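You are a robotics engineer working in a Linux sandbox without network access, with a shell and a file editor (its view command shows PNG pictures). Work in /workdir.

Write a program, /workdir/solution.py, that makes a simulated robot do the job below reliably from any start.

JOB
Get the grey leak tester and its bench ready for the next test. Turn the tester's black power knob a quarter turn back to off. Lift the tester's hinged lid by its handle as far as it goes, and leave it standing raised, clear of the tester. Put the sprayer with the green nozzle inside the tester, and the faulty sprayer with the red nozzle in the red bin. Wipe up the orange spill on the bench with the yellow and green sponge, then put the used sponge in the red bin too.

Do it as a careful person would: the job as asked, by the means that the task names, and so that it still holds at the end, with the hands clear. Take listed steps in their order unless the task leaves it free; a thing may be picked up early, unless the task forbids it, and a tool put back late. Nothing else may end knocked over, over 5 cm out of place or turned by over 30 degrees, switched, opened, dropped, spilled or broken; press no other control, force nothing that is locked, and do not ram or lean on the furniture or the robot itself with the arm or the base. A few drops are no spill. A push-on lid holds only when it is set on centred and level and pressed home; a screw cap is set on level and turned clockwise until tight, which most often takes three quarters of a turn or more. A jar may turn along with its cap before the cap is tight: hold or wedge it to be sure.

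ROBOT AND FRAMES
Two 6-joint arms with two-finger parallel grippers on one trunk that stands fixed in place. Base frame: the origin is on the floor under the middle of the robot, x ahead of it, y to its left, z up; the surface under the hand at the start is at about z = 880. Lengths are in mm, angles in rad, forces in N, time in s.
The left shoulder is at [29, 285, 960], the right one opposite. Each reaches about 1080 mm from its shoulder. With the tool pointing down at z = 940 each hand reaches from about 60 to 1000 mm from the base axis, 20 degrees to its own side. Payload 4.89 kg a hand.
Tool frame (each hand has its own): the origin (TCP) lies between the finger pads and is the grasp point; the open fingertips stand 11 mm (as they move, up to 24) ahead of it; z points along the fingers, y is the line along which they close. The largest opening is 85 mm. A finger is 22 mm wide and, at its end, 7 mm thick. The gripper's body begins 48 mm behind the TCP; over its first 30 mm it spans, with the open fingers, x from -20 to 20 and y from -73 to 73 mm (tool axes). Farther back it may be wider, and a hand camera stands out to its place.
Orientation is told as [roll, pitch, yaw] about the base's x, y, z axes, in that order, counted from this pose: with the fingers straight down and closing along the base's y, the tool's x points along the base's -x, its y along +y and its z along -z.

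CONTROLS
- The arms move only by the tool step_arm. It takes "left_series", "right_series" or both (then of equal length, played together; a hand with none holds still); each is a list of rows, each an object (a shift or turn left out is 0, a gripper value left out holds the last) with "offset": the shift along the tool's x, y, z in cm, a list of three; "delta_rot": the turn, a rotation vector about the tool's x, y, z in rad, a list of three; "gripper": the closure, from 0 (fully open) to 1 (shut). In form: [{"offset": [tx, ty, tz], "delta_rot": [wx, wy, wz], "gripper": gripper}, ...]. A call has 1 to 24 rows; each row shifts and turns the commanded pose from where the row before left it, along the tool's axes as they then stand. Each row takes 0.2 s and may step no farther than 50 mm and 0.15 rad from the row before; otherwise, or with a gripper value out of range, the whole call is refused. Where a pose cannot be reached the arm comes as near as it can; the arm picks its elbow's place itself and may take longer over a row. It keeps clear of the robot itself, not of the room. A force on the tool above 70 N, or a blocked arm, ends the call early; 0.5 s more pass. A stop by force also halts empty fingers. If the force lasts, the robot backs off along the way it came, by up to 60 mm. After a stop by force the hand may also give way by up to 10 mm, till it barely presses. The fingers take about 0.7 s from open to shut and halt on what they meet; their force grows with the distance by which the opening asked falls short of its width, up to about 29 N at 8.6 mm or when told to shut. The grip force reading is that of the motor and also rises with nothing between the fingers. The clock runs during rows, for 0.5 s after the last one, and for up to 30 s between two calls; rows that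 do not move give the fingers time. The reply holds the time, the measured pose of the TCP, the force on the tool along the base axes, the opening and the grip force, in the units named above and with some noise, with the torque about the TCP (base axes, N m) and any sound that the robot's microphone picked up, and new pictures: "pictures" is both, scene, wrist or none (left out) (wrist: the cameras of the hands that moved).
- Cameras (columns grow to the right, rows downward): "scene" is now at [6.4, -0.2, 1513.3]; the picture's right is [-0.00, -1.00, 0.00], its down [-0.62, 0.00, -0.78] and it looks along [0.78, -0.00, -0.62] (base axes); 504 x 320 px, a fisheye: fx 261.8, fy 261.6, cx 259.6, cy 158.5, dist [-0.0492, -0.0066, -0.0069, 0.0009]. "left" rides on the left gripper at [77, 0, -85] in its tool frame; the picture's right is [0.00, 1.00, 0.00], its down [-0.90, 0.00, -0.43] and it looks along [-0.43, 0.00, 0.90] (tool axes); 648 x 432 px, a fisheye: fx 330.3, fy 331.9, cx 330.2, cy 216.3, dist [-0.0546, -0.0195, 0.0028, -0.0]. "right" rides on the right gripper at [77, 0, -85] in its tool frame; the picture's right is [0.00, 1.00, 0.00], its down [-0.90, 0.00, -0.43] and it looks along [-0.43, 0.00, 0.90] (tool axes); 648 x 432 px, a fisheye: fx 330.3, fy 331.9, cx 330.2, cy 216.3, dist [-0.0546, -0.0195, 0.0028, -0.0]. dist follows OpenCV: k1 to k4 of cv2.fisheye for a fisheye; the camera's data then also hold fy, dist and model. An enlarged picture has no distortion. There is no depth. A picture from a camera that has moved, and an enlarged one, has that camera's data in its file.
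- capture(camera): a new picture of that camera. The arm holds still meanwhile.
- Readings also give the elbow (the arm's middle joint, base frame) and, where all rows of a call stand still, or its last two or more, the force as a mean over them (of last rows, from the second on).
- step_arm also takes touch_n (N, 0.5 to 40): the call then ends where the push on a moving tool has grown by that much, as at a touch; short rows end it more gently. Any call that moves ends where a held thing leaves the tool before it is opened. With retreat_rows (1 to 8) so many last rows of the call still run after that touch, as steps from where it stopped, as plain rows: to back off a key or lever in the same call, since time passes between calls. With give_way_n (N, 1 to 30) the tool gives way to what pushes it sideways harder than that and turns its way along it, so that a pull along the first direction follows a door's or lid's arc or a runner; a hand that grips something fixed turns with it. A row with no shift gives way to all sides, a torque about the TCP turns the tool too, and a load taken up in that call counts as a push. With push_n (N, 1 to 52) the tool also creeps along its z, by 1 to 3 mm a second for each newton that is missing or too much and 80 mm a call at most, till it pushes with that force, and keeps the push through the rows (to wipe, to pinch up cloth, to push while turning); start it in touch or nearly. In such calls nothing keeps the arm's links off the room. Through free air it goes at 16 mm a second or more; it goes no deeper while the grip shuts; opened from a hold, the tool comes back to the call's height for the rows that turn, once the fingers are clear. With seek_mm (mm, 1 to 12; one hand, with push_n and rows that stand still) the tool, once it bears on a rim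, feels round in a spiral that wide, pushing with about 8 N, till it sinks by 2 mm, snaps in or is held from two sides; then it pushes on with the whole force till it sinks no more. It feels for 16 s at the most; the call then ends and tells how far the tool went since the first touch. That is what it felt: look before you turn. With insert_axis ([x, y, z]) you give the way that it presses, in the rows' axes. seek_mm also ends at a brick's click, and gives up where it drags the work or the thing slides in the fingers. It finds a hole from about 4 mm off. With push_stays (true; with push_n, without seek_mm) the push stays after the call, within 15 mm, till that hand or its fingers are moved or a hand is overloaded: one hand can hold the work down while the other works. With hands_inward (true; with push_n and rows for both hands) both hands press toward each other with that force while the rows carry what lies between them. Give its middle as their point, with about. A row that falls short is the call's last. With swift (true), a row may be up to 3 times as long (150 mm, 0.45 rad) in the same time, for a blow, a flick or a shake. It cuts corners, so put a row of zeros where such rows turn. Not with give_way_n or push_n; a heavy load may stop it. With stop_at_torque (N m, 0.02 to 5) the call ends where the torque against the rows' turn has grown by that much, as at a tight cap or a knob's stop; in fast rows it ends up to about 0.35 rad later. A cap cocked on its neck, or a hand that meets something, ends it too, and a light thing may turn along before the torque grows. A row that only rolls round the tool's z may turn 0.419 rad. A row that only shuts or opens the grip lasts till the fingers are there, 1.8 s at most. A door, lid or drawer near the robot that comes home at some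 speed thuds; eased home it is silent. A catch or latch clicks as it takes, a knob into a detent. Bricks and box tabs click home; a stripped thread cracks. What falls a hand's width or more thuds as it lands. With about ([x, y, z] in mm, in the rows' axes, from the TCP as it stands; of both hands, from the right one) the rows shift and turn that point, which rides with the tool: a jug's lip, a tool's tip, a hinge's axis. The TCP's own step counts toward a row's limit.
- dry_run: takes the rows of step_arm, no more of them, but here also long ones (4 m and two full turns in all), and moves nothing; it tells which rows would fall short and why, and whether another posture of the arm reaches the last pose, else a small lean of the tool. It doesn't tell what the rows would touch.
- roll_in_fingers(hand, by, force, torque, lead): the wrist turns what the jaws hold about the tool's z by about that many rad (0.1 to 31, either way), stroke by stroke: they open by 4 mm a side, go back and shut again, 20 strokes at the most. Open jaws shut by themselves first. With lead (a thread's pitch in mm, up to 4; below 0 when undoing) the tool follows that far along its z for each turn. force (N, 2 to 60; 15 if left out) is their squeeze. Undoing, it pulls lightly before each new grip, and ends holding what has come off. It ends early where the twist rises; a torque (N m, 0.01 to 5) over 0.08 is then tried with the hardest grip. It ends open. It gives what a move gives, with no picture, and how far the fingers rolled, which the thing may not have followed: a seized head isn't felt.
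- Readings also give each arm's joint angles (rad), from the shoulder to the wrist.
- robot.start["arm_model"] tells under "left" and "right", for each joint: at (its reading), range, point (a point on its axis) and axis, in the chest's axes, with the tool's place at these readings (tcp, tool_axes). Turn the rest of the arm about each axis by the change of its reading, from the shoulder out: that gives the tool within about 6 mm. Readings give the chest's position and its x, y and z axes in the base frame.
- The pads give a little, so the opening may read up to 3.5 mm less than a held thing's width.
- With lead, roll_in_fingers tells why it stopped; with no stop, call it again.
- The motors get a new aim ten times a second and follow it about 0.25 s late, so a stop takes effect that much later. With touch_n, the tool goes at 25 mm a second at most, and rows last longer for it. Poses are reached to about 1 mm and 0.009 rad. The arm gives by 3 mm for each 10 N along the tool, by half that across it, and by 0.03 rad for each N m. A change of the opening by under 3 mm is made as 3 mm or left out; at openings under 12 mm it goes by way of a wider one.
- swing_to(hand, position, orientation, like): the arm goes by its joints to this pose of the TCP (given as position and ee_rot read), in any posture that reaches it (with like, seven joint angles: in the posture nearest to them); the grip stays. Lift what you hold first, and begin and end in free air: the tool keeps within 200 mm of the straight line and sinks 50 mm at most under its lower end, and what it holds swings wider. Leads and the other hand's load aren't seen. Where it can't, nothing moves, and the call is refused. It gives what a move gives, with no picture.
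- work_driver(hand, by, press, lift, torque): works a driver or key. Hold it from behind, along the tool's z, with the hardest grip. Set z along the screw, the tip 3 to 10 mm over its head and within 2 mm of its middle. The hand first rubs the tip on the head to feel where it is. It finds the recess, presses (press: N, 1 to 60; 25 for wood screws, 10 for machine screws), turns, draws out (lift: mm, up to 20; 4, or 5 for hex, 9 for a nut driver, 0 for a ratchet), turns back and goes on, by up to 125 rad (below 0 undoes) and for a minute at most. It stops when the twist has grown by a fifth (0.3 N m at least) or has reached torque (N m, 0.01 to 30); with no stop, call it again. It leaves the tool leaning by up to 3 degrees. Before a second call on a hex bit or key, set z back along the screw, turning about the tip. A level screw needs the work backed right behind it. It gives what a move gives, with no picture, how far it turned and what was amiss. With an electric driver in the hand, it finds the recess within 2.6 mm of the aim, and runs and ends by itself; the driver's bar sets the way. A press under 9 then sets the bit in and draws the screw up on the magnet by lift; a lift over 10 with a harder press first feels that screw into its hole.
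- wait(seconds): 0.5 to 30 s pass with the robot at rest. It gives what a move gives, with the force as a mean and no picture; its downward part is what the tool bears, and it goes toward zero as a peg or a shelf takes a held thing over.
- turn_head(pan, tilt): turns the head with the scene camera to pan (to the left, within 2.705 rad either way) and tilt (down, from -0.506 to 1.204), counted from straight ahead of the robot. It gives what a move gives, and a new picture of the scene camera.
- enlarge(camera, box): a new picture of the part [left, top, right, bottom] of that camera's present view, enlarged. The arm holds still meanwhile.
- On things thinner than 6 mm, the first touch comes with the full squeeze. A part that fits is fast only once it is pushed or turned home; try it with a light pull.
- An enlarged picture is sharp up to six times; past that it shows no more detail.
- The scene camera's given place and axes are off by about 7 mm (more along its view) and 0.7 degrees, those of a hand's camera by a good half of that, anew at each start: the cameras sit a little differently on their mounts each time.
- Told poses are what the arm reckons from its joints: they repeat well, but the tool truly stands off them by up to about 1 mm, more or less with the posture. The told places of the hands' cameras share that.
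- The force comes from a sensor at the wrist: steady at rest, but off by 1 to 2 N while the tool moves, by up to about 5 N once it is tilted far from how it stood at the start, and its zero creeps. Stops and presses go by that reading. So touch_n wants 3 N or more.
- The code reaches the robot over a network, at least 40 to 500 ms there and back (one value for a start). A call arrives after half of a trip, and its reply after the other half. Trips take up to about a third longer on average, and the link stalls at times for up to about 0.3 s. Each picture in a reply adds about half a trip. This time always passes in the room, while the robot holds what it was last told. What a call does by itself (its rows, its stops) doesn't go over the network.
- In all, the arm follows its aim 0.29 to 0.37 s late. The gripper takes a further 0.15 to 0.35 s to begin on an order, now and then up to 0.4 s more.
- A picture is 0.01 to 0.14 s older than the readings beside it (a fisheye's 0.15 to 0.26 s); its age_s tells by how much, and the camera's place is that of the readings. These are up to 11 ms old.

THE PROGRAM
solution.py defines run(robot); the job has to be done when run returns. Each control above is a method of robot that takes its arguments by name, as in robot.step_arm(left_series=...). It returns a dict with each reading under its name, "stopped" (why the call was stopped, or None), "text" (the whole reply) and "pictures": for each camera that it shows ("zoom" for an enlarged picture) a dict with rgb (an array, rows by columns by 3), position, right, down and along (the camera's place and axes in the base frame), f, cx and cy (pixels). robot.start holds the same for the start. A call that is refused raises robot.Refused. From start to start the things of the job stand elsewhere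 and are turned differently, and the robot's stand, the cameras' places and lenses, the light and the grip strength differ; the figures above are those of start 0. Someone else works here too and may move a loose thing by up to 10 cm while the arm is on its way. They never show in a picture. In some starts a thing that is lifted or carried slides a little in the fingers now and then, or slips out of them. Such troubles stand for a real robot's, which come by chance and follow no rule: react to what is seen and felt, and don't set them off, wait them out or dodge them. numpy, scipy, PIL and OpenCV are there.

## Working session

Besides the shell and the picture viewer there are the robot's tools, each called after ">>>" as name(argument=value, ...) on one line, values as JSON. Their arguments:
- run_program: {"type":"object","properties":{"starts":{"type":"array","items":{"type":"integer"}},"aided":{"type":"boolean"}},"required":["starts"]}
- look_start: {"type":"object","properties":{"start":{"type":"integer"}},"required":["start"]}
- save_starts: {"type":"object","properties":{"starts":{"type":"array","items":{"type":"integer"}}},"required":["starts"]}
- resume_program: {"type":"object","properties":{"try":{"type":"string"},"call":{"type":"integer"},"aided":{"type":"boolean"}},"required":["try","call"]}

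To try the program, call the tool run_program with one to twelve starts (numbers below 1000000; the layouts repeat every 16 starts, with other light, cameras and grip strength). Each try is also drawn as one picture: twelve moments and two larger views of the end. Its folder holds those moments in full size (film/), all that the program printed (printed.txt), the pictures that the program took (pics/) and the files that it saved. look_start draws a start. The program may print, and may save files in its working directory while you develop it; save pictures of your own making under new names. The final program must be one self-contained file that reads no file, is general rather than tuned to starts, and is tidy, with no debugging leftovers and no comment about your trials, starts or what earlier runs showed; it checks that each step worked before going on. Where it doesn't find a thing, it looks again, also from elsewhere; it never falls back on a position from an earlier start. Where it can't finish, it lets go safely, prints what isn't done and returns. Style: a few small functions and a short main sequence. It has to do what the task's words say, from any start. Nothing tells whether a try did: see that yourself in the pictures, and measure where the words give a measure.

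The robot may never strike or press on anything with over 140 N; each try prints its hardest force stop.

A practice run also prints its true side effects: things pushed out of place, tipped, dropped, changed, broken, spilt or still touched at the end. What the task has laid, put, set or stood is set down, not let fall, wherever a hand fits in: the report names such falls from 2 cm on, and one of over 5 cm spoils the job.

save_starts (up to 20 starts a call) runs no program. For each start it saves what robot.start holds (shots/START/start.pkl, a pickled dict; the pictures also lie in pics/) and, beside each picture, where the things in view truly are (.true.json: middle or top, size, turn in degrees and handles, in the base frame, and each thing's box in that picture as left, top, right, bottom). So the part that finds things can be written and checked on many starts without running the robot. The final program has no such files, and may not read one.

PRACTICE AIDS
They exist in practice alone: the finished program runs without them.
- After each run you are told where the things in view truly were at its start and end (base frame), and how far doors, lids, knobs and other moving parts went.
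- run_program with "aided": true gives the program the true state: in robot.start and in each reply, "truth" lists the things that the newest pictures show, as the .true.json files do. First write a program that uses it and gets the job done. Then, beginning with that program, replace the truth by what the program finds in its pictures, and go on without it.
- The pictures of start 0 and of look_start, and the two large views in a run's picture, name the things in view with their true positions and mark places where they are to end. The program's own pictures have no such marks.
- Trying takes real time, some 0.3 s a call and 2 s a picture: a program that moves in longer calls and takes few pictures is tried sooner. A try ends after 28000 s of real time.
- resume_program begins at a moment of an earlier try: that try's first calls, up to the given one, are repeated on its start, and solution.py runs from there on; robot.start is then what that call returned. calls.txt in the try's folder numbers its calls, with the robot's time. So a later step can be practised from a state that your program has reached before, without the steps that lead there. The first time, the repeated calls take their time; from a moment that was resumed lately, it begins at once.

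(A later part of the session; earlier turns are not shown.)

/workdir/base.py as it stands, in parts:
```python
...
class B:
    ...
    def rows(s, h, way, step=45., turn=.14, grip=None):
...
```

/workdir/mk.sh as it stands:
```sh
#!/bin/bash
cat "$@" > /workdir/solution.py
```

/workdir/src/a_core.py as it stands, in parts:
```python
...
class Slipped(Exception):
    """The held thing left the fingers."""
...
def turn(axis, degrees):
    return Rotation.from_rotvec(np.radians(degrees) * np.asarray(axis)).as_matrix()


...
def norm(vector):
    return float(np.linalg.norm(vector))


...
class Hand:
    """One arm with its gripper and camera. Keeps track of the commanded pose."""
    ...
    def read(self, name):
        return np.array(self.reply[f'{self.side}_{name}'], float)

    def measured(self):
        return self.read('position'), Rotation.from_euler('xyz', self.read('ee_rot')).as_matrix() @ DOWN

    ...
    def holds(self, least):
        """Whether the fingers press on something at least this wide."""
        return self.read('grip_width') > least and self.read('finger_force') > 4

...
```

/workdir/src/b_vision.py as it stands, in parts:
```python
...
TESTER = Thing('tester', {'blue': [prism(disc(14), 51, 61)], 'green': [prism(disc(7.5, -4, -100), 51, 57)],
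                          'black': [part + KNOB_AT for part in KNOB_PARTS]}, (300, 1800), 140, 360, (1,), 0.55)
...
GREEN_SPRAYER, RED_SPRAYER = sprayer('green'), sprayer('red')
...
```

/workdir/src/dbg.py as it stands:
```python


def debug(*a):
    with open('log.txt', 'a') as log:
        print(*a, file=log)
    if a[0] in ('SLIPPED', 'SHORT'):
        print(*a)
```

```bash
cd /workdir && grep -i "slip\|left the tool" runs/007_start0/printed.txt runs/008_start0/printed.txt runs/028_start53/printed.txt | cut -c1-400; grep -n "" runs/028_start53/printed.txt | tail -32 | cut -c1-200
```

```text
runs/007_start0/printed.txt:go right t 28.7 [633.7, -356.2, 986.3] [0.007, -0.007, -0.682] F [1.1, -0.5, -0.2] T [0.09, 0.17, -0.01] w 34.4 0.1 q [-0.126, 0.225, 0.0, 1.728, 1.963, 1.567, 0.559] stopped in row 4 (right hand): the held thing left the tool; the commanded pose is now the measured one 
runs/008_start0/printed.txt:    raise Slipped
runs/008_start0/printed.txt:<run_path>.Slipped
runs/028_start53/printed.txt:SLIPPED right [647.7 -53.  966.4] 266.2
runs/028_start53/printed.txt:SLIPPED right [ 497.1  -75.5 1029. ] 296.4
29:grip 30.4 26.8 200.7
30:bin below 0.96 [ 832.3 -103.7  880.     0.     1. ]
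31:lower [-1.5 -0.4  2.6] [-0.6 -0.1 -0.4] [ 0.02 -0.1   0.  ] 30.4
32:bin below 0.98 [ 832.3 -102.8  880.    -0.     1. ]
33:shows pale [-34.] [2634.75]
34:spill [(5839, array([ 478., -173.,  880.]))]
35:match sponge 650 [0.97, 0.95, 0.92, 0.86] [643.6, -56.2, 880.0, 87.3, 1.0]
36:match sponge 135.0 [0.97] [648.0, -53.8, 880.0, 86.7, 1.0]
37:match sponge 135.0 [0.99] [653.1, -54.5, 880.0, 86.7, 1.0]
38:down [0. 0. 0.] None
39:grip 31.6 6.7 264.0
40:SLIPPED right [647.7 -53.  966.4] 266.2
41:match sponge 650 [0.97, 0.94, 0.92, 0.87] [649.8, -59.2, 880.0, 81.6, 1.0]
42:match sponge 135.0 [0.98] [653.8, -57.2, 880.0, 80.0, 1.0]
43:match sponge 135.0 [0.99] [659.4, -57.7, 880.0, 80.5, 1.0]
44:down [0. 0. 0.] None
45:grip 31.6 6.9 290.2
46:SLIPPED right [ 497.1  -75.5 1029. ] 296.4
47:match sponge 650 [0.98, 0.94, 0.93, 0.88] [576.6, -132.9, 880.0, 24.9, 1.0]
48:match sponge 135.0 [0.97] [578.6, -131.4, 880.0, 25.6, 1.0]
49:match sponge 135.0 [0.98] [580.9, -130.5, 880.0, 22.7, 1.0]
50:down [0. 0. 0.] None
51:grip 32.8 11.3 319.4
52:press [478.6 -76.9 919.6] [-1.   0.2  4.1]
53:wiped [494.81535807 -77.64020708 919.6       ] [-0.6 -1.2  3.3]
54:spill []
55:bin below 0.97 [ 833.1 -102.8  880.     0.     1. ]
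56:lower [0.4 0.2 6.2] [-1.5  0.5  2. ] [-0.08 -0.2   0.  ] 32.4
57:lower [-0.   0.2  3.6] [-0.1  0.5  2.8] [-0.09 -0.05 -0.01] 32.4
58:clings [6369.75]
59:bin below 0.96 [ 832.3 -102.8  880.    -0.     1. ]
60:shows sponge [-61.] [6167.25]
```

```bash
cd /workdir && cat > src/x3.py <<'EOF'


# ---- practice-only fault injection
_plain_play, _plain_find, _plain_run, _plain_take = Hand._play, find, run, take
INJ = {'left': {}, 'now': None, 'gone': 0.0, 'rng': None, 'stale': set()}


def _play(self, rows, **options):
    name = INJ['now']
    if name in INJ['left'] and 'offset' in rows[0] and not options and self.holds(26):
        for index, row in enumerate(rows):
            INJ['left'][name] -= 10 * norm(row['offset'])
            if INJ['left'][name] < 0:
                del INJ['left'][name]
                _plain_play(self, rows[:index + 1])
                where = self.read('position')
                self.robot.step_arm(**{f'{self.side}_series': [{'gripper': 1 - 60 / 85}] * 4})
                self.reply = self.robot.step_arm(**{f'{self.side}_series': [{'gripper': 1 - (38 if name == 'sponge' else 0) / 85}] * 4})
                self.position, self.axes = self.measured()
                print('INJECT drop', name[-12:], where.round(), 't', self.reply['time'])
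                debug('INJECT drop', name, where.round())
                raise Slipped('injected')
    return _plain_play(self, rows, **options)


def find(hand, thing):
    place = _plain_find(hand, thing)
    if thing.name not in INJ['stale'] and thing is not TESTER:
        INJ['stale'].add(thing.name)
        way = turn(Z, INJ['rng'].uniform(0, 360)) @ X * INJ['rng'].uniform(40, 100)
        debug('INJECT stale', thing.name, way.round())
        return place._replace(x=place.x + way[0], y=place.y + way[1])
    return place


def take(hand, thing, grasp_of):
    INJ['now'] = thing.name
    return _plain_take(hand, thing, grasp_of)


def run(robot):
    rng = INJ['rng'] = np.random.default_rng(int(robot.start['pictures']['scene']['rgb'].sum()))
    INJ['left'] = {GREEN_SPRAYER.name: rng.uniform(30, 620), RED_SPRAYER.name: rng.uniform(30, 750), 'sponge': rng.uniform(30, 500)}
    Hand._play = _play
    _plain_run(robot)
EOF
./mk.sh src/a_core.py src/dbg.py src/b_vision.py src/c_steps.py src/x3.py && python -c "import solution"
```

```text
(no output)
```

>>> run_program(starts=[0,18,19,21,27,33,44,54], aided=true)

```text
start 0: the program ran to its end; ended at 201 s after 97 calls; force stops 0; side effects: stray green is still touched; sponge was laid on the spill, not wiped over it; picture: runs/036_start0/film.png
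truly, at the start (base frame, mm): tester power switch middle [598.0, 335.0, 944.0], turned to 90.0 degrees (shut 0.0, open 90.0); tester lid middle [755.0, 220.0, 1109.0], turned to -0.0 degrees (shut 0.0, open 100.0); green tipped sprayer middle [446.0, 61.0, 891.0], turned -95.0 degrees; red tipped sprayer middle [389.0, 325.0, 891.0], turned -90.0 degrees; red reject bin top [835.0, -150.0, 883.0], turned -90.0 degrees; sponge middle [706.0, -399.0, 896.0]
truly, at the end (base frame, mm): tester power switch middle [598.0, 335.0, 944.0], turned to -0.0 degrees (shut 0.0, open 90.0); tester lid middle [891.0, 220.0, 1233.0], turned to 100.0 degrees (shut 0.0, open 100.0); green tipped sprayer middle [-89.0, 144.0, 808.0], turned 54.0 degrees; red tipped sprayer middle [389.0, 325.0, 891.0], turned -90.0 degrees; red reject bin top [835.0, -150.0, 883.0], turned -90.0 degrees; sponge middle [706.0, -399.0, 896.0]
truly, parts that move: tester power switch turns from 0 (shut) to 90 (open) degrees: 90 at the start, -0 to 90 on the way, -0 at the end; tester lid turns from 0 (shut) to 100 (open) degrees: -0 at the start, -0 to 100 on the way, 100 at the end; sprayer trigger turns from 0 (shut) to 20 (open) degrees: -0 at the start, -0 to -0 on the way, -0 at the end; sprayer trigger turns from 0 (shut) to 20 (open) degrees: -0 at the start, -0 to -0 on the way, -0 at the end; sprayer trigger turns from 0 (shut) to 20 (open) degrees: -0 at the start, -0 to -0 on the way, -0 at the end; test button slides from 0 (shut) to 4 (open) mm: -0 at the start, -0 to -0 on the way, -0 at the end; top drawer slides from 0 (shut) to 420 (open) mm: 0 at the start, 0 to 0 on the way, 0 at the end; middle drawer slides from 0 (shut) to 420 (open) mm: 0 at the start, 0 to 0 on the way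, 0 at the end
INJECT drop green nozzle [ 588.   82. 1200.] t 154.5
Stopped: the sprayer with the green nozzle was not found. Not done: putting the green sprayer in the tester, putting the red sprayer in the bin, wiping up the spill, putting the sponge in the bin.

start 18: the program ran to its end; ended at 452 s after 233 calls; force stops 0; side effects: stray green was dropped, not set down; green tipped sprayer was let fall 24 cm into its place; picture: runs/036_start18/film.png
truly, at the start (base frame, mm): tester power switch middle [498.0, 385.0, 944.0], turned to 90.0 degrees (shut 0.0, open 90.0); tester lid middle [655.0, 270.0, 1109.0], turned to -0.0 degrees (shut 0.0, open 100.0); green tipped sprayer middle [346.0, 111.0, 891.0], turned -95.0 degrees; tester chamber top [657.0, 270.0, 932.0], turned -90.0 degrees; red tipped sprayer middle [289.0, 375.0, 891.0], turned -90.0 degrees; red reject bin top [735.0, -100.0, 883.0], turned -90.0 degrees; sponge middle [504.0, -344.0, 896.0]
truly, at the end (base frame, mm): tester power switch middle [498.0, 385.0, 944.0], turned to 0.0 degrees (shut 0.0, open 90.0); tester lid middle [791.0, 270.0, 1233.0], turned to 100.0 degrees (shut 0.0, open 100.0); green tipped sprayer middle [685.0, 223.0, 943.0], turned 162.0 degrees; tester chamber top [657.0, 270.0, 932.0], turned -90.0 degrees; red tipped sprayer middle [733.0, -110.0, 894.0], turned -176.0 degrees; red reject bin top [733.0, -105.0, 883.0], turned -93.0 degrees; sponge middle [765.0, -120.0, 902.0]
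truly, parts that move: tester power switch turns from 0 (shut) to 90 (open) degrees: 90 at the start, -0 to 90 on the way, 0 at the end; tester lid turns from 0 (shut) to 100 (open) degrees: -0 at the start, -0 to 100 on the way, 100 at the end; test button slides from 0 (shut) to 4 (open) mm: -0 at the start, -0 to -0 on the way, -0 at the end; sprayer trigger turns from 0 (shut) to 20 (open) degrees: -0 at the start, -0 to -0 on the way, -0 at the end; sprayer trigger turns from 0 (shut) to 20 (open) degrees: -0 at the start, -0 to -0 on the way, -0 at the end; sprayer trigger turns from 0 (shut) to 20 (open) degrees: -0 at the start, -0 to -0 on the way, -0 at the end; top drawer slides from 0 (shut) to 420 (open) mm: 0 at the start, 0 to 0 on the way, 0 at the end; middle drawer slides from 0 (shut) to 420 (open) mm: 0 at the start, 0 to 0 on the way, 0 at the end
INJECT drop green nozzle [ 589.  190. 1200.] t 144.3
INJECT drop e red nozzle [ 406.   68. 1031.] t 208.9
INJECT drop sponge [ 420. -178. 1031.] t 386.2

start 19: the program ran to its end; ended at 490 s after 244 calls; force stops 0; side effects: stray green was dropped, not set down; green tipped sprayer was let fall 15 cm into its place; picture: runs/036_start19/film.png
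truly, at the start (base frame, mm): tester power switch middle [698.0, 335.0, 944.0], turned to 90.0 degrees (shut 0.0, open 90.0); tester lid middle [855.0, 220.0, 1109.0], turned to -0.0 degrees (shut 0.0, open 100.0); green tipped sprayer middle [546.0, 61.0, 891.0], turned -95.0 degrees; red tipped sprayer middle [489.0, 325.0, 891.0], turned -90.0 degrees; red reject bin top [935.0, -150.0, 883.0], turned -90.0 degrees; sponge middle [720.0, -178.0, 896.0]
truly, at the end (base frame, mm): tester power switch middle [698.0, 335.0, 944.0], turned to 0.0 degrees (shut 0.0, open 90.0); tester lid middle [991.0, 220.0, 1233.0], turned to 100.0 degrees (shut 0.0, open 100.0); green tipped sprayer middle [913.0, 327.0, 1029.0], turned 38.0 degrees; tester chamber top [858.0, 220.0, 932.0], turned -90.0 degrees; red tipped sprayer middle [927.0, -160.0, 894.0], turned -173.0 degrees; red reject bin top [933.0, -152.0, 883.0], turned -91.0 degrees; sponge middle [969.0, -157.0, 905.0]
truly, parts that move: tester power switch turns from 0 (shut) to 90 (open) degrees: 90 at the start, -0 to 90 on the way, 0 at the end; tester lid turns from 0 (shut) to 100 (open) degrees: -0 at the start, -0 to 100 on the way, 100 at the end; sprayer trigger turns from 0 (shut) to 20 (open) degrees: -0 at the start, -0 to -0 on the way, -0 at the end; sprayer trigger turns from 0 (shut) to 20 (open) degrees: -0 at the start, -0 to -0 on the way, -0 at the end; test button slides from 0 (shut) to 4 (open) mm: -0 at the start, -0 to -0 on the way, -0 at the end; top drawer slides from 0 (shut) to 420 (open) mm: 0 at the start, 0 to 0 on the way, 0 at the end; sprayer trigger turns from 0 (shut) to 20 (open) degrees: -0 at the start, -0 to -0 on the way, -0 at the end; middle drawer slides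 from 0 (shut) to 420 (open) mm: 0 at the start, 0 to 0 on the way, 0 at the end
INJECT drop green nozzle [ 757.  122. 1201.] t 154.4
INJECT drop e red nozzle [ 579.  -77. 1030.] t 224.8
INJECT drop sponge [ 578. -171.  909.] t 417.6

start 21: the program ran to its end; ended at 531 s after 272 calls; force stops 0; side effects: none; picture: runs/036_start21/film.png
truly, at the start (base frame, mm): tester power switch middle [598.0, 385.0, 944.0], turned to 90.0 degrees (shut 0.0, open 90.0); tester lid middle [755.0, 270.0, 1109.0], turned to -0.0 degrees (shut 0.0, open 100.0); green tipped sprayer middle [446.0, 111.0, 891.0], turned -95.0 degrees; red tipped sprayer middle [389.0, 375.0, 891.0], turned -90.0 degrees; red reject bin top [835.0, -100.0, 883.0], turned -90.0 degrees; sponge middle [654.0, -51.0, 896.0]
truly, at the end (base frame, mm): tester power switch middle [598.0, 385.0, 944.0], turned to 0.0 degrees (shut 0.0, open 90.0); tester lid middle [891.0, 270.0, 1233.0], turned to 100.0 degrees (shut 0.0, open 100.0); green tipped sprayer middle [727.0, 262.0, 943.0], turned 55.0 degrees; tester chamber top [757.0, 270.0, 932.0], turned -90.0 degrees; red tipped sprayer middle [835.0, -114.0, 932.0], turned 169.0 degrees; sponge middle [869.0, -107.0, 900.0]
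truly, parts that move: tester power switch turns from 0 (shut) to 90 (open) degrees: 90 at the start, -0 to 90 on the way, 0 at the end; tester lid turns from 0 (shut) to 100 (open) degrees: -0 at the start, -0 to 100 on the way, 100 at the end; sprayer trigger turns from 0 (shut) to 20 (open) degrees: -0 at the start, -0 to -0 on the way, -0 at the end; sprayer trigger turns from 0 (shut) to 20 (open) degrees: -0 at the start, -0 to -0 on the way, -0 at the end; test button slides from 0 (shut) to 4 (open) mm: -0 at the start, -0 to -0 on the way, -0 at the end; top drawer slides from 0 (shut) to 420 (open) mm: 0 at the start, 0 to 0 on the way, 0 at the end; sprayer trigger turns from 0 (shut) to 20 (open) degrees: -0 at the start, -0 to -0 on the way, -0 at the end; middle drawer slides from 0 (shut) to 420 (open) mm: 0 at the start, 0 to 0 on the way, 0 at the end
INJECT drop green nozzle [ 446.   56. 1200.] t 135.7
INJECT drop e red nozzle [ 406.  246. 1030.] t 244.6
INJECT drop sponge [466. -86. 909.] t 459.3

start 27: the program ran to its end; ended at 201 s after 85 calls; force stops 1, the hardest at 70 N; side effects: stray green was dropped, not set down; sponge was laid on the spill, not wiped over it; green tipped sprayer was let fall 24 cm into its place; picture: runs/036_start27/film.png
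truly, at the start (base frame, mm): tester power switch middle [698.0, 385.0, 944.0], turned to 90.0 degrees (shut 0.0, open 90.0); tester lid middle [855.0, 270.0, 1109.0], turned to -0.0 degrees (shut 0.0, open 100.0); green tipped sprayer middle [546.0, 111.0, 891.0], turned -95.0 degrees; red tipped sprayer middle [489.0, 375.0, 891.0], turned -90.0 degrees; red reject bin top [935.0, -100.0, 883.0], turned -90.0 degrees; sponge middle [676.0, -265.0, 896.0]
truly, at the end (base frame, mm): tester power switch middle [698.0, 385.0, 944.0], turned to 0.0 degrees (shut 0.0, open 90.0); tester lid middle [991.0, 270.0, 1233.0], turned to 100.0 degrees (shut 0.0, open 100.0); green tipped sprayer middle [680.0, 210.0, 947.0], turned 39.0 degrees; red tipped sprayer middle [489.0, 375.0, 891.0], turned -90.0 degrees; red reject bin top [935.0, -100.0, 883.0], turned -90.0 degrees; sponge middle [676.0, -265.0, 896.0]
truly, parts that move: tester power switch turns from 0 (shut) to 90 (open) degrees: 90 at the start, -0 to 90 on the way, 0 at the end; tester lid turns from 0 (shut) to 100 (open) degrees: -0 at the start, -0 to 100 on the way, 100 at the end; sprayer trigger turns from 0 (shut) to 20 (open) degrees: -0 at the start, -0 to -0 on the way, -0 at the end; sprayer trigger turns from 0 (shut) to 20 (open) degrees: -0 at the start, -0 to -0 on the way, -0 at the end; test button slides from 0 (shut) to 4 (open) mm: -0 at the start, -0 to -0 on the way, -0 at the end; top drawer slides from 0 (shut) to 420 (open) mm: 0 at the start, 0 to 0 on the way, 0 at the end; sprayer trigger turns from 0 (shut) to 20 (open) degrees: -0 at the start, -0 to -0 on the way, -0 at the end; middle drawer slides from 0 (shut) to 420 (open) mm: 0 at the start, 0 to 0 on the way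, 0 at the end
INJECT drop green nozzle [ 718.  154. 1200.] t 166.2
Stopped: the left arm did not get through (stopped in row 17 (left hand): the force on the tool passed its limit at 70 N (the readings are from after the stop); the commanded pose is now the measured one). Not done: putting the green sprayer in the tester, putting the red sprayer in the bin, wiping up the spill, putting the sponge in the bin.

start 33: the program ran to its end; ended at 282 s after 121 calls; force stops 1, the hardest at 107 N; side effects: stray green was dropped, not set down; sponge was laid on the spill, not wiped over it; green tipped sprayer was let fall 14 cm into its place; picture: runs/036_start33/film.png
truly, at the start (base frame, mm): tester power switch middle [648.0, 385.0, 944.0], turned to 90.0 degrees (shut 0.0, open 90.0); tester lid middle [805.0, 270.0, 1109.0], turned to -0.0 degrees (shut 0.0, open 100.0); green tipped sprayer middle [496.0, 111.0, 891.0], turned -95.0 degrees; red tipped sprayer middle [439.0, 375.0, 891.0], turned -90.0 degrees; red reject bin top [885.0, -100.0, 883.0], turned -90.0 degrees; sponge middle [465.0, -360.0, 896.0]
truly, at the end (base frame, mm): tester power switch middle [648.0, 385.0, 944.0], turned to 0.0 degrees (shut 0.0, open 90.0); tester lid middle [941.0, 270.0, 1233.0], turned to 100.0 degrees (shut 0.0, open 100.0); green tipped sprayer middle [842.0, 347.0, 1015.0], turned -53.0 degrees; red tipped sprayer middle [439.0, 375.0, 891.0], turned -90.0 degrees; red reject bin top [885.0, -100.0, 883.0], turned -90.0 degrees; sponge middle [465.0, -360.0, 896.0]
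truly, parts that move: tester power switch turns from 0 (shut) to 90 (open) degrees: 90 at the start, -0 to 90 on the way, 0 at the end; tester lid turns from 0 (shut) to 100 (open) degrees: -0 at the start, -0 to 100 on the way, 100 at the end; sprayer trigger turns from 0 (shut) to 20 (open) degrees: -0 at the start, -0 to -0 on the way, -0 at the end; sprayer trigger turns from 0 (shut) to 20 (open) degrees: -0 at the start, -0 to -0 on the way, -0 at the end; test button slides from 0 (shut) to 4 (open) mm: -0 at the start, -0 to -0 on the way, -0 at the end; top drawer slides from 0 (shut) to 420 (open) mm: 0 at the start, 0 to 0 on the way, 0 at the end; sprayer trigger turns from 0 (shut) to 20 (open) degrees: -0 at the start, -0 to -0 on the way, -0 at the end; middle drawer slides from 0 (shut) to 420 (open) mm: 0 at the start, 0 to 0 on the way, 0 at the end
INJECT drop green nozzle [ 533.   76. 1201.] t 172.9
SLIPPED left [ 790.2  118.7 1199.2] 233.7
Stopped: the left arm did not get through (stopped in row 19 (left hand): the force on the tool passed its limit at 107 N (the readings are from after the stop); the commanded pose is now the measured one). Not done: putting the green sprayer in the tester, putting the red sprayer in the bin, wiping up the spill, putting the sponge in the bin.

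start 44: the program ran to its end; ended at 663 s after 334 calls; force stops 0; side effects: sponge was laid on the spill, not wiped over it; picture: runs/036_start44/film.png
truly, at the start (base frame, mm): tester power switch middle [648.0, 285.0, 944.0], turned to 90.0 degrees (shut 0.0, open 90.0); tester lid middle [805.0, 170.0, 1109.0], turned to -0.0 degrees (shut 0.0, open 100.0); green tipped sprayer middle [496.0, 11.0, 891.0], turned -95.0 degrees; red tipped sprayer middle [439.0, 275.0, 891.0], turned -90.0 degrees; red reject bin top [885.0, -200.0, 883.0], turned -90.0 degrees; sponge middle [765.0, -441.0, 896.0]
truly, at the end (base frame, mm): tester power switch middle [648.0, 285.0, 944.0], turned to 0.0 degrees (shut 0.0, open 90.0); tester lid middle [941.0, 170.0, 1233.0], turned to 100.0 degrees (shut 0.0, open 100.0); green tipped sprayer middle [799.0, 178.0, 943.0], turned -76.0 degrees; tester chamber top [808.0, 170.0, 932.0], turned -90.0 degrees; red tipped sprayer middle [553.0, -237.0, 891.0], turned -89.0 degrees; red reject bin top [887.0, -201.0, 883.0], turned -90.0 degrees; sponge middle [765.0, -441.0, 896.0]
truly, parts that move: tester power switch turns from 0 (shut) to 90 (open) degrees: 90 at the start, -0 to 90 on the way, 0 at the end; tester lid turns from 0 (shut) to 100 (open) degrees: -0 at the start, -0 to 100 on the way, 100 at the end; sprayer trigger turns from 0 (shut) to 20 (open) degrees: -0 at the start, -0 to -0 on the way, -0 at the end; sprayer trigger turns from 0 (shut) to 20 (open) degrees: -0 at the start, -0 to -0 on the way, -0 at the end; sprayer trigger turns from 0 (shut) to 20 (open) degrees: -0 at the start, -0 to -0 on the way, -0 at the end; test button slides from 0 (shut) to 4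 (open) mm: -0 at the start, -0 to -0 on the way, -0 at the end; top drawer slides from 0 (shut) to 420 (open) mm: 0 at the start, 0 to 0 on the way, 0 at the end; middle drawer slides from 0 (shut) to 420 (open) mm: 0 at the start, 0 to 0 on the way, 0 at the end
INJECT drop green nozzle [ 500.  -44. 1201.] t 142.7
INJECT drop e red nozzle [ 660. -258. 1030.] t 267.3
Stopped: the red sprayer did not get into the bin. Not done: putting the red sprayer in the bin, wiping up the spill, putting the sponge in the bin.

start 54: the program ran to its end; ended at 332 s after 170 calls; force stops 0; side effects: stray green was dropped, not set down; stray red was dropped, not set down; green tipped sprayer was let fall 17 cm into its place; red tipped sprayer was let fall 7 cm into its place; picture: runs/036_start54/film.png
truly, at the start (base frame, mm): tester power switch middle [598.0, 335.0, 944.0], turned to 90.0 degrees (shut 0.0, open 90.0); tester lid middle [755.0, 220.0, 1109.0], turned to -0.0 degrees (shut 0.0, open 100.0); green tipped sprayer middle [446.0, 61.0, 891.0], turned -95.0 degrees; red tipped sprayer middle [389.0, 325.0, 891.0], turned -90.0 degrees; red reject bin top [835.0, -150.0, 883.0], turned -90.0 degrees; sponge middle [505.0, -357.0, 896.0]
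truly, at the end (base frame, mm): tester power switch middle [598.0, 335.0, 944.0], turned to 0.0 degrees (shut 0.0, open 90.0); tester lid middle [891.0, 220.0, 1233.0], turned to 100.0 degrees (shut 0.0, open 100.0); green tipped sprayer middle [709.0, 325.0, 1020.0], turned -37.0 degrees; tester chamber top [758.0, 220.0, 932.0], turned -90.0 degrees; red tipped sprayer middle [838.0, -107.0, 937.0], turned -172.0 degrees; red reject bin top [835.0, -150.0, 883.0], turned -90.0 degrees; sponge middle [867.0, -158.0, 900.0]
truly, parts that move: tester power switch turns from 0 (shut) to 90 (open) degrees: 90 at the start, -0 to 90 on the way, 0 at the end; tester lid turns from 0 (shut) to 100 (open) degrees: -0 at the start, -0 to 100 on the way, 100 at the end; sprayer trigger turns from 0 (shut) to 20 (open) degrees: -0 at the start, -0 to -0 on the way, -0 at the end; sprayer trigger turns from 0 (shut) to 20 (open) degrees: -0 at the start, -0 to -0 on the way, -0 at the end; sprayer trigger turns from 0 (shut) to 20 (open) degrees: -0 at the start, -0 to -0 on the way, -0 at the end; test button slides from 0 (shut) to 4 (open) mm: -0 at the start, -0 to -0 on the way, -0 at the end; top drawer slides from 0 (shut) to 420 (open) mm: 0 at the start, 0 to 0 on the way, 0 at the end; middle drawer slides from 0 (shut) to 420 (open) mm: 0 at the start, 0 to 0 on the way, 0 at the end
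INJECT drop green nozzle [ 726.  159. 1201.] t 142.4
INJECT drop e red nozzle [ 720. -172. 1029.] t 211.7
INJECT drop sponge [ 497. -326. 1031.] t 262.1
```

```bash
cd /workdir && for s in 27 33 44; do echo "== $s"; sed -n '/INJECT drop/,$p' runs/036_start$s/log.txt | cut -c1-170 | head -60; done
```

```text
== 27
INJECT drop sprayer with the green nozzle [ 718.  154. 1200.]
shows green [] []
match sprayer with the green nozzle 650 [0.82] [766.6, 268.4, 880.0, 134.4, 1.0]
match sprayer with the green nozzle 112.5 [0.84, 0.66] [768.7, 268.6, 880.0, 132.2, 1.0]
== 33
INJECT drop sprayer with the green nozzle [ 533.   76. 1201.]
shows green [] []
match sprayer with the green nozzle 650 [0.53] [650.9, 190.0, 880.0, -48.9, 1.0]
match sprayer with the green nozzle 112.5 [0.55] [704.7, 183.7, 880.0, -149.1, -1.0]
match sprayer with the green nozzle 650 [0.87, 0.51] [727.2, -257.2, 880.0, 27.3, -1.0]
match sprayer with the green nozzle 112.5 [0.9] [728.1, -256.7, 880.0, 28.4, -1.0]
match sprayer with the green nozzle 112.5 [0.91, 0.67] [727.8, -260.9, 880.0, 29.8, -1.0]
down [0. 0. 0.] None
grip 32.8 32.0 220.1
SLIPPED left [ 790.2  118.7 1199.2] 233.7
shows green [1.] [495.0]
match sprayer with the green nozzle 650 [0.54] [651.9, 213.7, 880.0, -68.5, 1.0]
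match sprayer with the green nozzle 112.5 [0.56] [704.6, 183.3, 880.0, -149.1, -1.0]
match sprayer with the green nozzle 650 [0.51] [702.8, 211.9, 880.0, -132.2, -1.0]
match sprayer with the green nozzle 112.5 [0.49] [702.0, 259.7, 880.0, -58.2, -1.0]
match sprayer with the green nozzle 650 [0.76, 0.56] [1045.6, 281.2, 880.0, 153.5, 1.0]
match sprayer with the green nozzle 112.5 [0.77] [949.4, 305.2, 880.0, -76.5, 1.0]
== 44
INJECT drop sprayer with the green nozzle [ 500.  -44. 1201.]
shows green [] []
match sprayer with the green nozzle 650 [0.69, 0.53, 0.19] [680.8, -260.4, 880.0, 37.5, -1.0]
match sprayer with the green nozzle 112.5 [0.81, 0.51] [682.4, -261.2, 880.0, 36.4, -1.0]
match sprayer with the green nozzle 112.5 [0.93, 0.68] [672.3, -264.1, 880.0, 35.8, -1.0]
match sprayer with the green nozzle 112.5 [0.93] [672.4, -263.8, 880.0, 35.6, -1.0]
down [0. 0. 0.] None
grip 31.6 42.6 179.8
lower [ 0.7 -0.6  2.9] [-0.9 -0.6  1.1] [ 0.2  -0.07  0.01] 31.2
shows green [-53.] [609.75]
calibrate right [ 1.27 -0.3   2.08] 0.33
calibrate right [ 1.27 -0.3   2.08] 0.33
calibrate right [ 1.27 -0.3   2.08] 0.33
match red bin 650 [0.99] [887.8, -199.3, 880.0, 0.0, 1.0]
match red bin 285.0 [0.99] [888.4, -198.6, 880.0, 0.5, 1.0]
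INJECT stale red bin [ 16. -59.   0.]
match sprayer with the red nozzle 650 [0.63, 0.54] [452.5, 221.8, 880.0, -1.6, 1.0]
match sprayer with the red nozzle 112.5 [0.87] [455.8, 223.3, 880.0, 1.1, 1.0]
INJECT stale sprayer with the red nozzle [ -3. -50.   0.]
match sprayer with the red nozzle 112.5 [0.89, 0.67] [453.3, 220.1, 880.0, -0.9, 1.0]
match sprayer with the red nozzle 112.5 [0.94, 0.67] [453.3, 220.1, 880.0, -0.4, 1.0]
down [0. 0. 0.] None
grip 30.4 43.1 255.4
INJECT drop sprayer with the red nozzle [ 660. -258. 1030.]
bin below 0.98 [ 8.88e+02 -2.01e+02  8.80e+02  5.00e-01  1.00e+00]
shows pale [] []
match sprayer with the red nozzle 650 [0.91] [561.0, -309.9, 880.0, -85.5, -1.0]
match sprayer with the red nozzle 112.5 [0.74] [570.1, -355.8, 880.0, 98.9, 1.0]
match sprayer with the red nozzle 112.5 [0.93] [561.9, -311.8, 880.0, -86.2, -1.0]
match sprayer with the red nozzle 112.5 [0.94, 0.69] [559.7, -310.5, 880.0, -84.5, -1.0]
down [ 0.3 -0.1  7.6] stopped in row 13 (right hand): the force on the tool changed by as much as was asked; the commanded pose now lies on the row's line, as far along a
match sprayer with the red nozzle 112.5 [0.94, 0.69] [557.9, -311.9, 880.0, -88.5, -1.0]
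down [0.2 0.6 6.8] stopped in row 14 (right hand): the force on the tool changed by as much as was asked; the commanded pose now lies on the row's line, as far along as t
match sprayer with the red nozzle 112.5 [0.94, 0.69] [556.8, -314.0, 880.0, -92.4, -1.0]
down [0.2 0.  8.1] stopped in row 13 (right hand): the force on the tool changed by as much as was asked; the commanded pose now lies on the row's line, as far along as t
match sprayer with the red nozzle 112.5 [0.94, 0.69] [557.3, -314.9, 880.0, -92.4, -1.0]
down [0.7 0.8 7.7] stopped in row 14 (right hand): the force on the tool changed by as much as was asked; the commanded pose now lies on the row's line, as far along as t
match sprayer with the red nozzle 112.5 [0.94, 0.69] [553.1, -317.3, 880.0, -95.3, -1.0]
down [0. 0. 0.] None
grip 32.4 42.7 370.0
bin below 0.95 [ 888.  -200.2  880.     0.     1. ]
lower [-1.   0.4 19. ] [0.1 0.6 3. ] [-0.15 -0.01  0.09] 30.0
lower [-0.8  0.4 19. ] [0.2 1.1 2.6] [-0.21  0.    0.07] 30.0
lower [ 0.2  0.8 28.7] [ 0.8  0.3 -0.6] [-0.04  0.1   0.  ] 29.5
lower [-0.1  0.7 24.5] [ 0.5 -0.2 -0.3] [0.02 0.09 0.01] 29.5
match sprayer with the red nozzle 650 [0.88] [552.9, -309.4, 880.0, -108.9, -1.0]
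match sprayer with the red nozzle 112.5 [0.93] [553.9, -307.6, 880.0, -107.8, -1.0]
match sprayer with the red nozzle 112.5 [0.94, 0.68] [551.1, -308.1, 880.0, -106.9, -1.0]
down [0. 0. 0.] None
grip 32.4 42.8 430.3
bin below 0.94 [ 8.872e+02 -2.002e+02  8.800e+02  5.000e-01  1.000e+00]
lower [ 0.1  1.9 18.2] [-0.3  1.   3.2] [-0.17 -0.14  0.1 ] 30.4
lower [ 0.3  1.6 18.2] [-0.3  0.8  3.3] [-0.16 -0.07  0.03] 30.4
lower [ 0.3  0.1 20.2] [ 0.4  0.  -0.3] [-0.03  0.05  0.01] 29.5
lower [ 0.4 -0.1 15.6] [-0.1  0.2 -0.4] [-0.05 -0.02  0.  ] 29.5
match sprayer with the red nozzle 650 [0.91] [549.3, -305.4, 880.0, -126.2, -1.0]
match sprayer with the red nozzle 112.5 [0.94] [550.1, -303.3, 880.0, -124.4, -1.0]
match sprayer with the red nozzle 112.5 [0.93, 0.67] [548.8, -303.9, 880.0, -124.0, -1.0]
down [1.  0.2 7.6] stopped in row 13 (right hand): the force on the tool changed by as much as was asked; the commanded pose now lies on the row's line, as far along as t
match sprayer with the red nozzle 112.5 [0.93, 0.67] [545.7, -306.3, 880.0, -130.2, -1.0]
```

View /workdir/runs/036_start33/film.png

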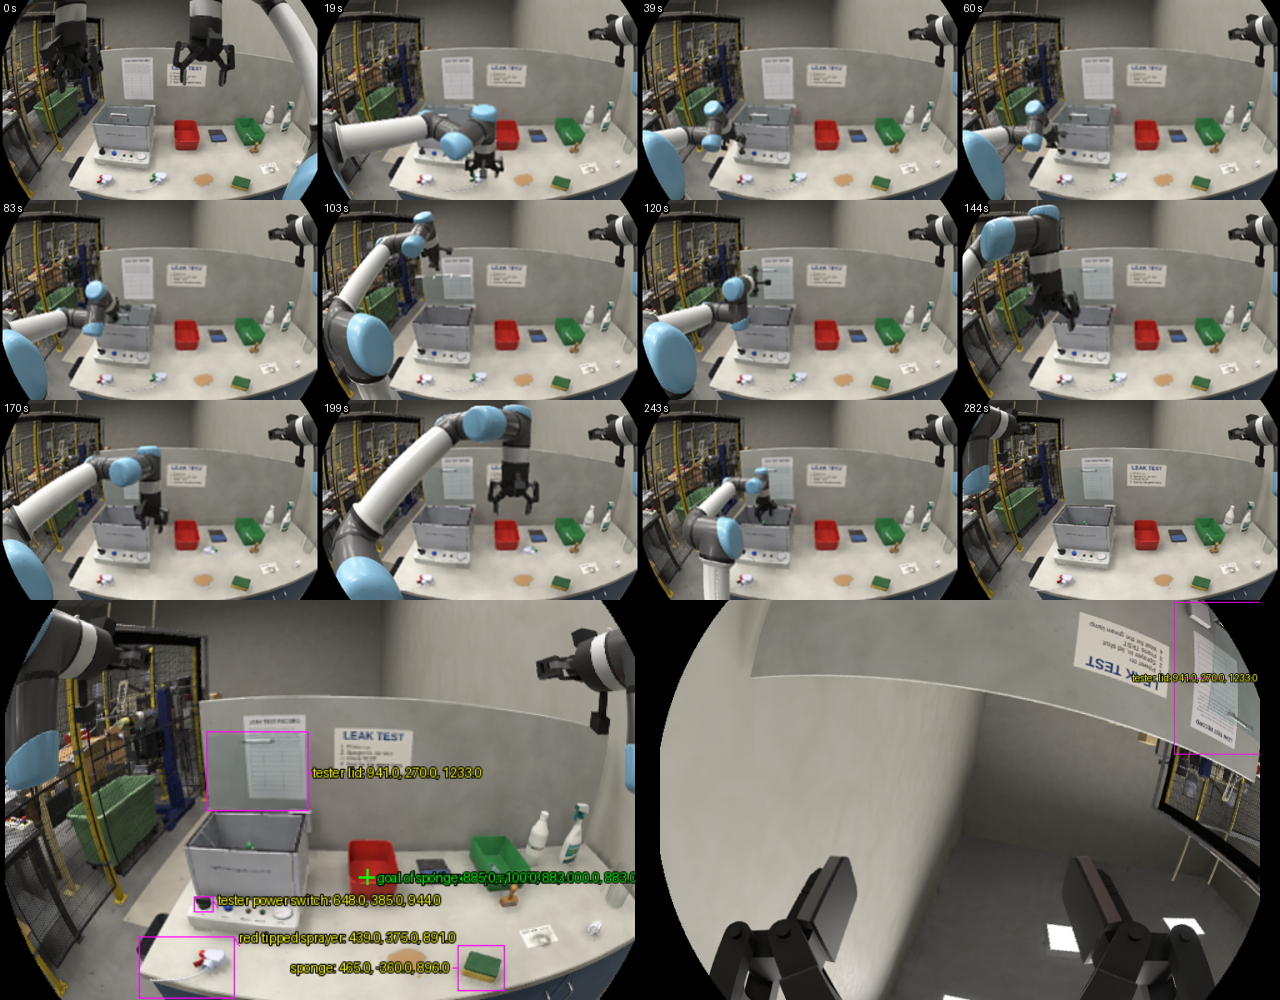

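```bash
cd /workdir && ls runs/036_start44/pics | tr '\n' ' ' | cut -c1-3000; cat vis.py | head -40; cat tile.py
```

```text
000_left.json 000_left.png 000_right.json 000_right.png 000_scene.json 000_scene.png 002_left.json 002_left.png 004_right.json 004_right.png 009_left.json 009_left.png 011_zoom.json 011_zoom.png 015_left.json 015_left.png 019_left.json 019_left.png 023_left.json 023_left.png 027_zoom.json 027_zoom.png 044_zoom.json 044_zoom.png 071_left.json 071_left.png 073_zoom.json 073_zoom.png 077_zoom.json 077_zoom.png 080_zoom.json 080_zoom.png 094_left.json 094_left.png 099_left.json 099_left.png 102_zoom.json 102_zoom.png 105_zoom.json 105_zoom.png 109_zoom.json 109_zoom.png 125_left.json 125_left.png 130_right.json 130_right.png 133_right.json 133_right.png 137_right.json 137_right.png 140_right.json 140_right.png 142_zoom.json 142_zoom.png 146_right.json 146_right.png 149_zoom.json 149_zoom.png 153_zoom.json 153_zoom.png 156_zoom.json 156_zoom.png 171_right.json 171_right.png 174_right.json 174_right.png 178_right.json 178_right.png 180_zoom.json 180_zoom.png 183_zoom.json 183_zoom.png 188_zoom.json 188_zoom.png 197_zoom.json 197_zoom.png 206_zoom.json 206_zoom.png 215_zoom.json 215_zoom.png 224_zoom.json 224_zoom.png 234_right.json 234_right.png 250_right.json 250_right.png 252_zoom.json 252_zoom.png 255_zoom.json 255_zoom.png 265_right.json 265_right.png 281_right.json 281_right.png 283_zoom.json 283_zoom.png 286_zoom.json 286_zoom.png 294_zoom.json 294_zoom.png 298_zoom.json 298_zoom.png 306_zoom.json 306_zoom.png 315_zoom.json 315_zoom.png 323_zoom.json 323_zoom.png 333_right.json 333_right.png 348_right.json 348_right.png 350_zoom.json 350_zoom.png 353_zoom.json 353_zoom.png 362_zoom.json 362_zoom.png 371_right.json 371_right.png 
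import numpy as np, cv2, json
def load(f):
    d=json.load(open(f[:-4]+'.json')); 
    for k in ('position','right','down','along','dist'):
        if k in d: d[k]=np.array(d[k],float)
    d['rgb']=cv2.imread(f)[...,::-1].copy(); return d
def project(pic,P):
    d=np.asarray(P,float)-pic['position']
    x,y,z=d@pic['right'],d@pic['down'],d@pic['along']
    if 'dist' in pic:
        r=np.hypot(x,y)+1e-9; t=np.arctan2(r,z); k=pic['dist']
        s=t*(1+k[0]*t**2+k[1]*t**4+k[2]*t**6+k[3]*t**8)/r
    else: s=1/z
    return np.stack([pic['cx']+pic['f']*x*s,pic['cy']+pic.get('fy',pic['f'])*y*s],-1)
def ray(pic,uv):
    uv=np.asarray(uv,float)
    x=(uv[...,0]-pic['cx'])/pic['f']; y=(uv[...,1]-pic['cy'])/pic.get('fy',pic['f'])
    if 'dist' in pic:
        r=np.hypot(x,y)+1e-9; t=r.copy(); k=pic['dist']
        for _ in range(20): t=r/(1+k[0]*t**2+k[1]*t**4+k[2]*t**6+k[3]*t**8)
        x,y,z=x*np.sin(t)/r,y*np.sin(t)/r,np.cos(t)
    else: z=np.ones_like(x)
    d=x[...,None]*pic['right']+y[...,None]*pic['down']+z[...,None]*pic['along']
    return d/np.linalg.norm(d,axis=-1,keepdims=True)
def hit(pic,uv,val,ax=2):
    d=ray(pic,uv); return pic['position']+d*((val-pic['position'][ax])/d[...,ax])[...,None]
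def tri(obs):
    A=np.zeros((3,3)); b=np.zeros(3)
    for pic,uv in obs:
        d=ray(pic,uv); M=np.eye(3)-np.outer(d,d); A+=M; b+=M@pic['position']
    return np.linalg.solve(A,b)
def ortho(pic,z,x0,x1,y0,y1,s=1.,grid=0):
    xs=np.arange(x1,x0,-1/s); ys=np.arange(y1,y0,-1/s)
    X,Y=np.meshgrid(xs,ys,indexing='ij'); uv=project(pic,np.stack([X,Y,np.full_like(X,z)],-1)).astype(np.float32)
    im=cv2.remap(pic['rgb'],uv[...,0],uv[...,1],cv2.INTER_CUBIC)
    if grid:
        for x in np.arange(np.ceil(x0/grid)*grid,x1,grid):
            r=int((x1-x)*s); im[r:r+1]=im[r:r+1]//2+np.array([0,60,120],np.uint8); cv2.putText(im,str(int(x)),(2,r-2),0,.4,(255,0,255),1)
        for y in np.arange(np.ceil(y0/grid)*grid,y1,grid):
            c=int((y1-y)*s); im[:,c:c+1]=im[:,c:c+1]//2+np.array([0,60,120],np.uint8); cv2.putText(im,str(int(y)),(c+2,12),0,.4,(255,0,255),1)
import sys, numpy as np, cv2
out=sys.argv[1]; cols=int(sys.argv[2]); W=int(sys.argv[3]); fs=sys.argv[4:]
ims=[]
for f in fs:
    im=cv2.imread(f); im=cv2.resize(im,(W,int(round(im.shape[0]*W/im.shape[1]))),interpolation=cv2.INTER_AREA if W<im.shape[1] else cv2.INTER_CUBIC)
    p=f.split('/'); cv2.putText(im,(p[1][:14]+' ' if len(p)>2 else '')+p[-1][:-4],(4,16),0,0.5,(0,255,255),1); ims.append(im)
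rows=[]
for i in range(0,len(ims),cols):
    r=ims[i:i+cols]; H=max(a.shape[0] for a in r)
    r=[np.pad(a,((0,H-a.shape[0]),(0,0),(0,0))) for a in r]+[np.zeros((H,W,3),np.uint8)]*(cols-len(r))
    rows.append(np.hstack(r))
cv2.imwrite(out,np.vstack(rows))
```

```bash
cd /workdir && P=runs/036_start44/pics; python tile.py /tmp/t.png 3 420 $P/156_zoom.png $P/188_zoom.png $P/224_zoom.png $P/109_zoom.png $P/234_right.png $P/265_right.png
```

```text
(no output)
```

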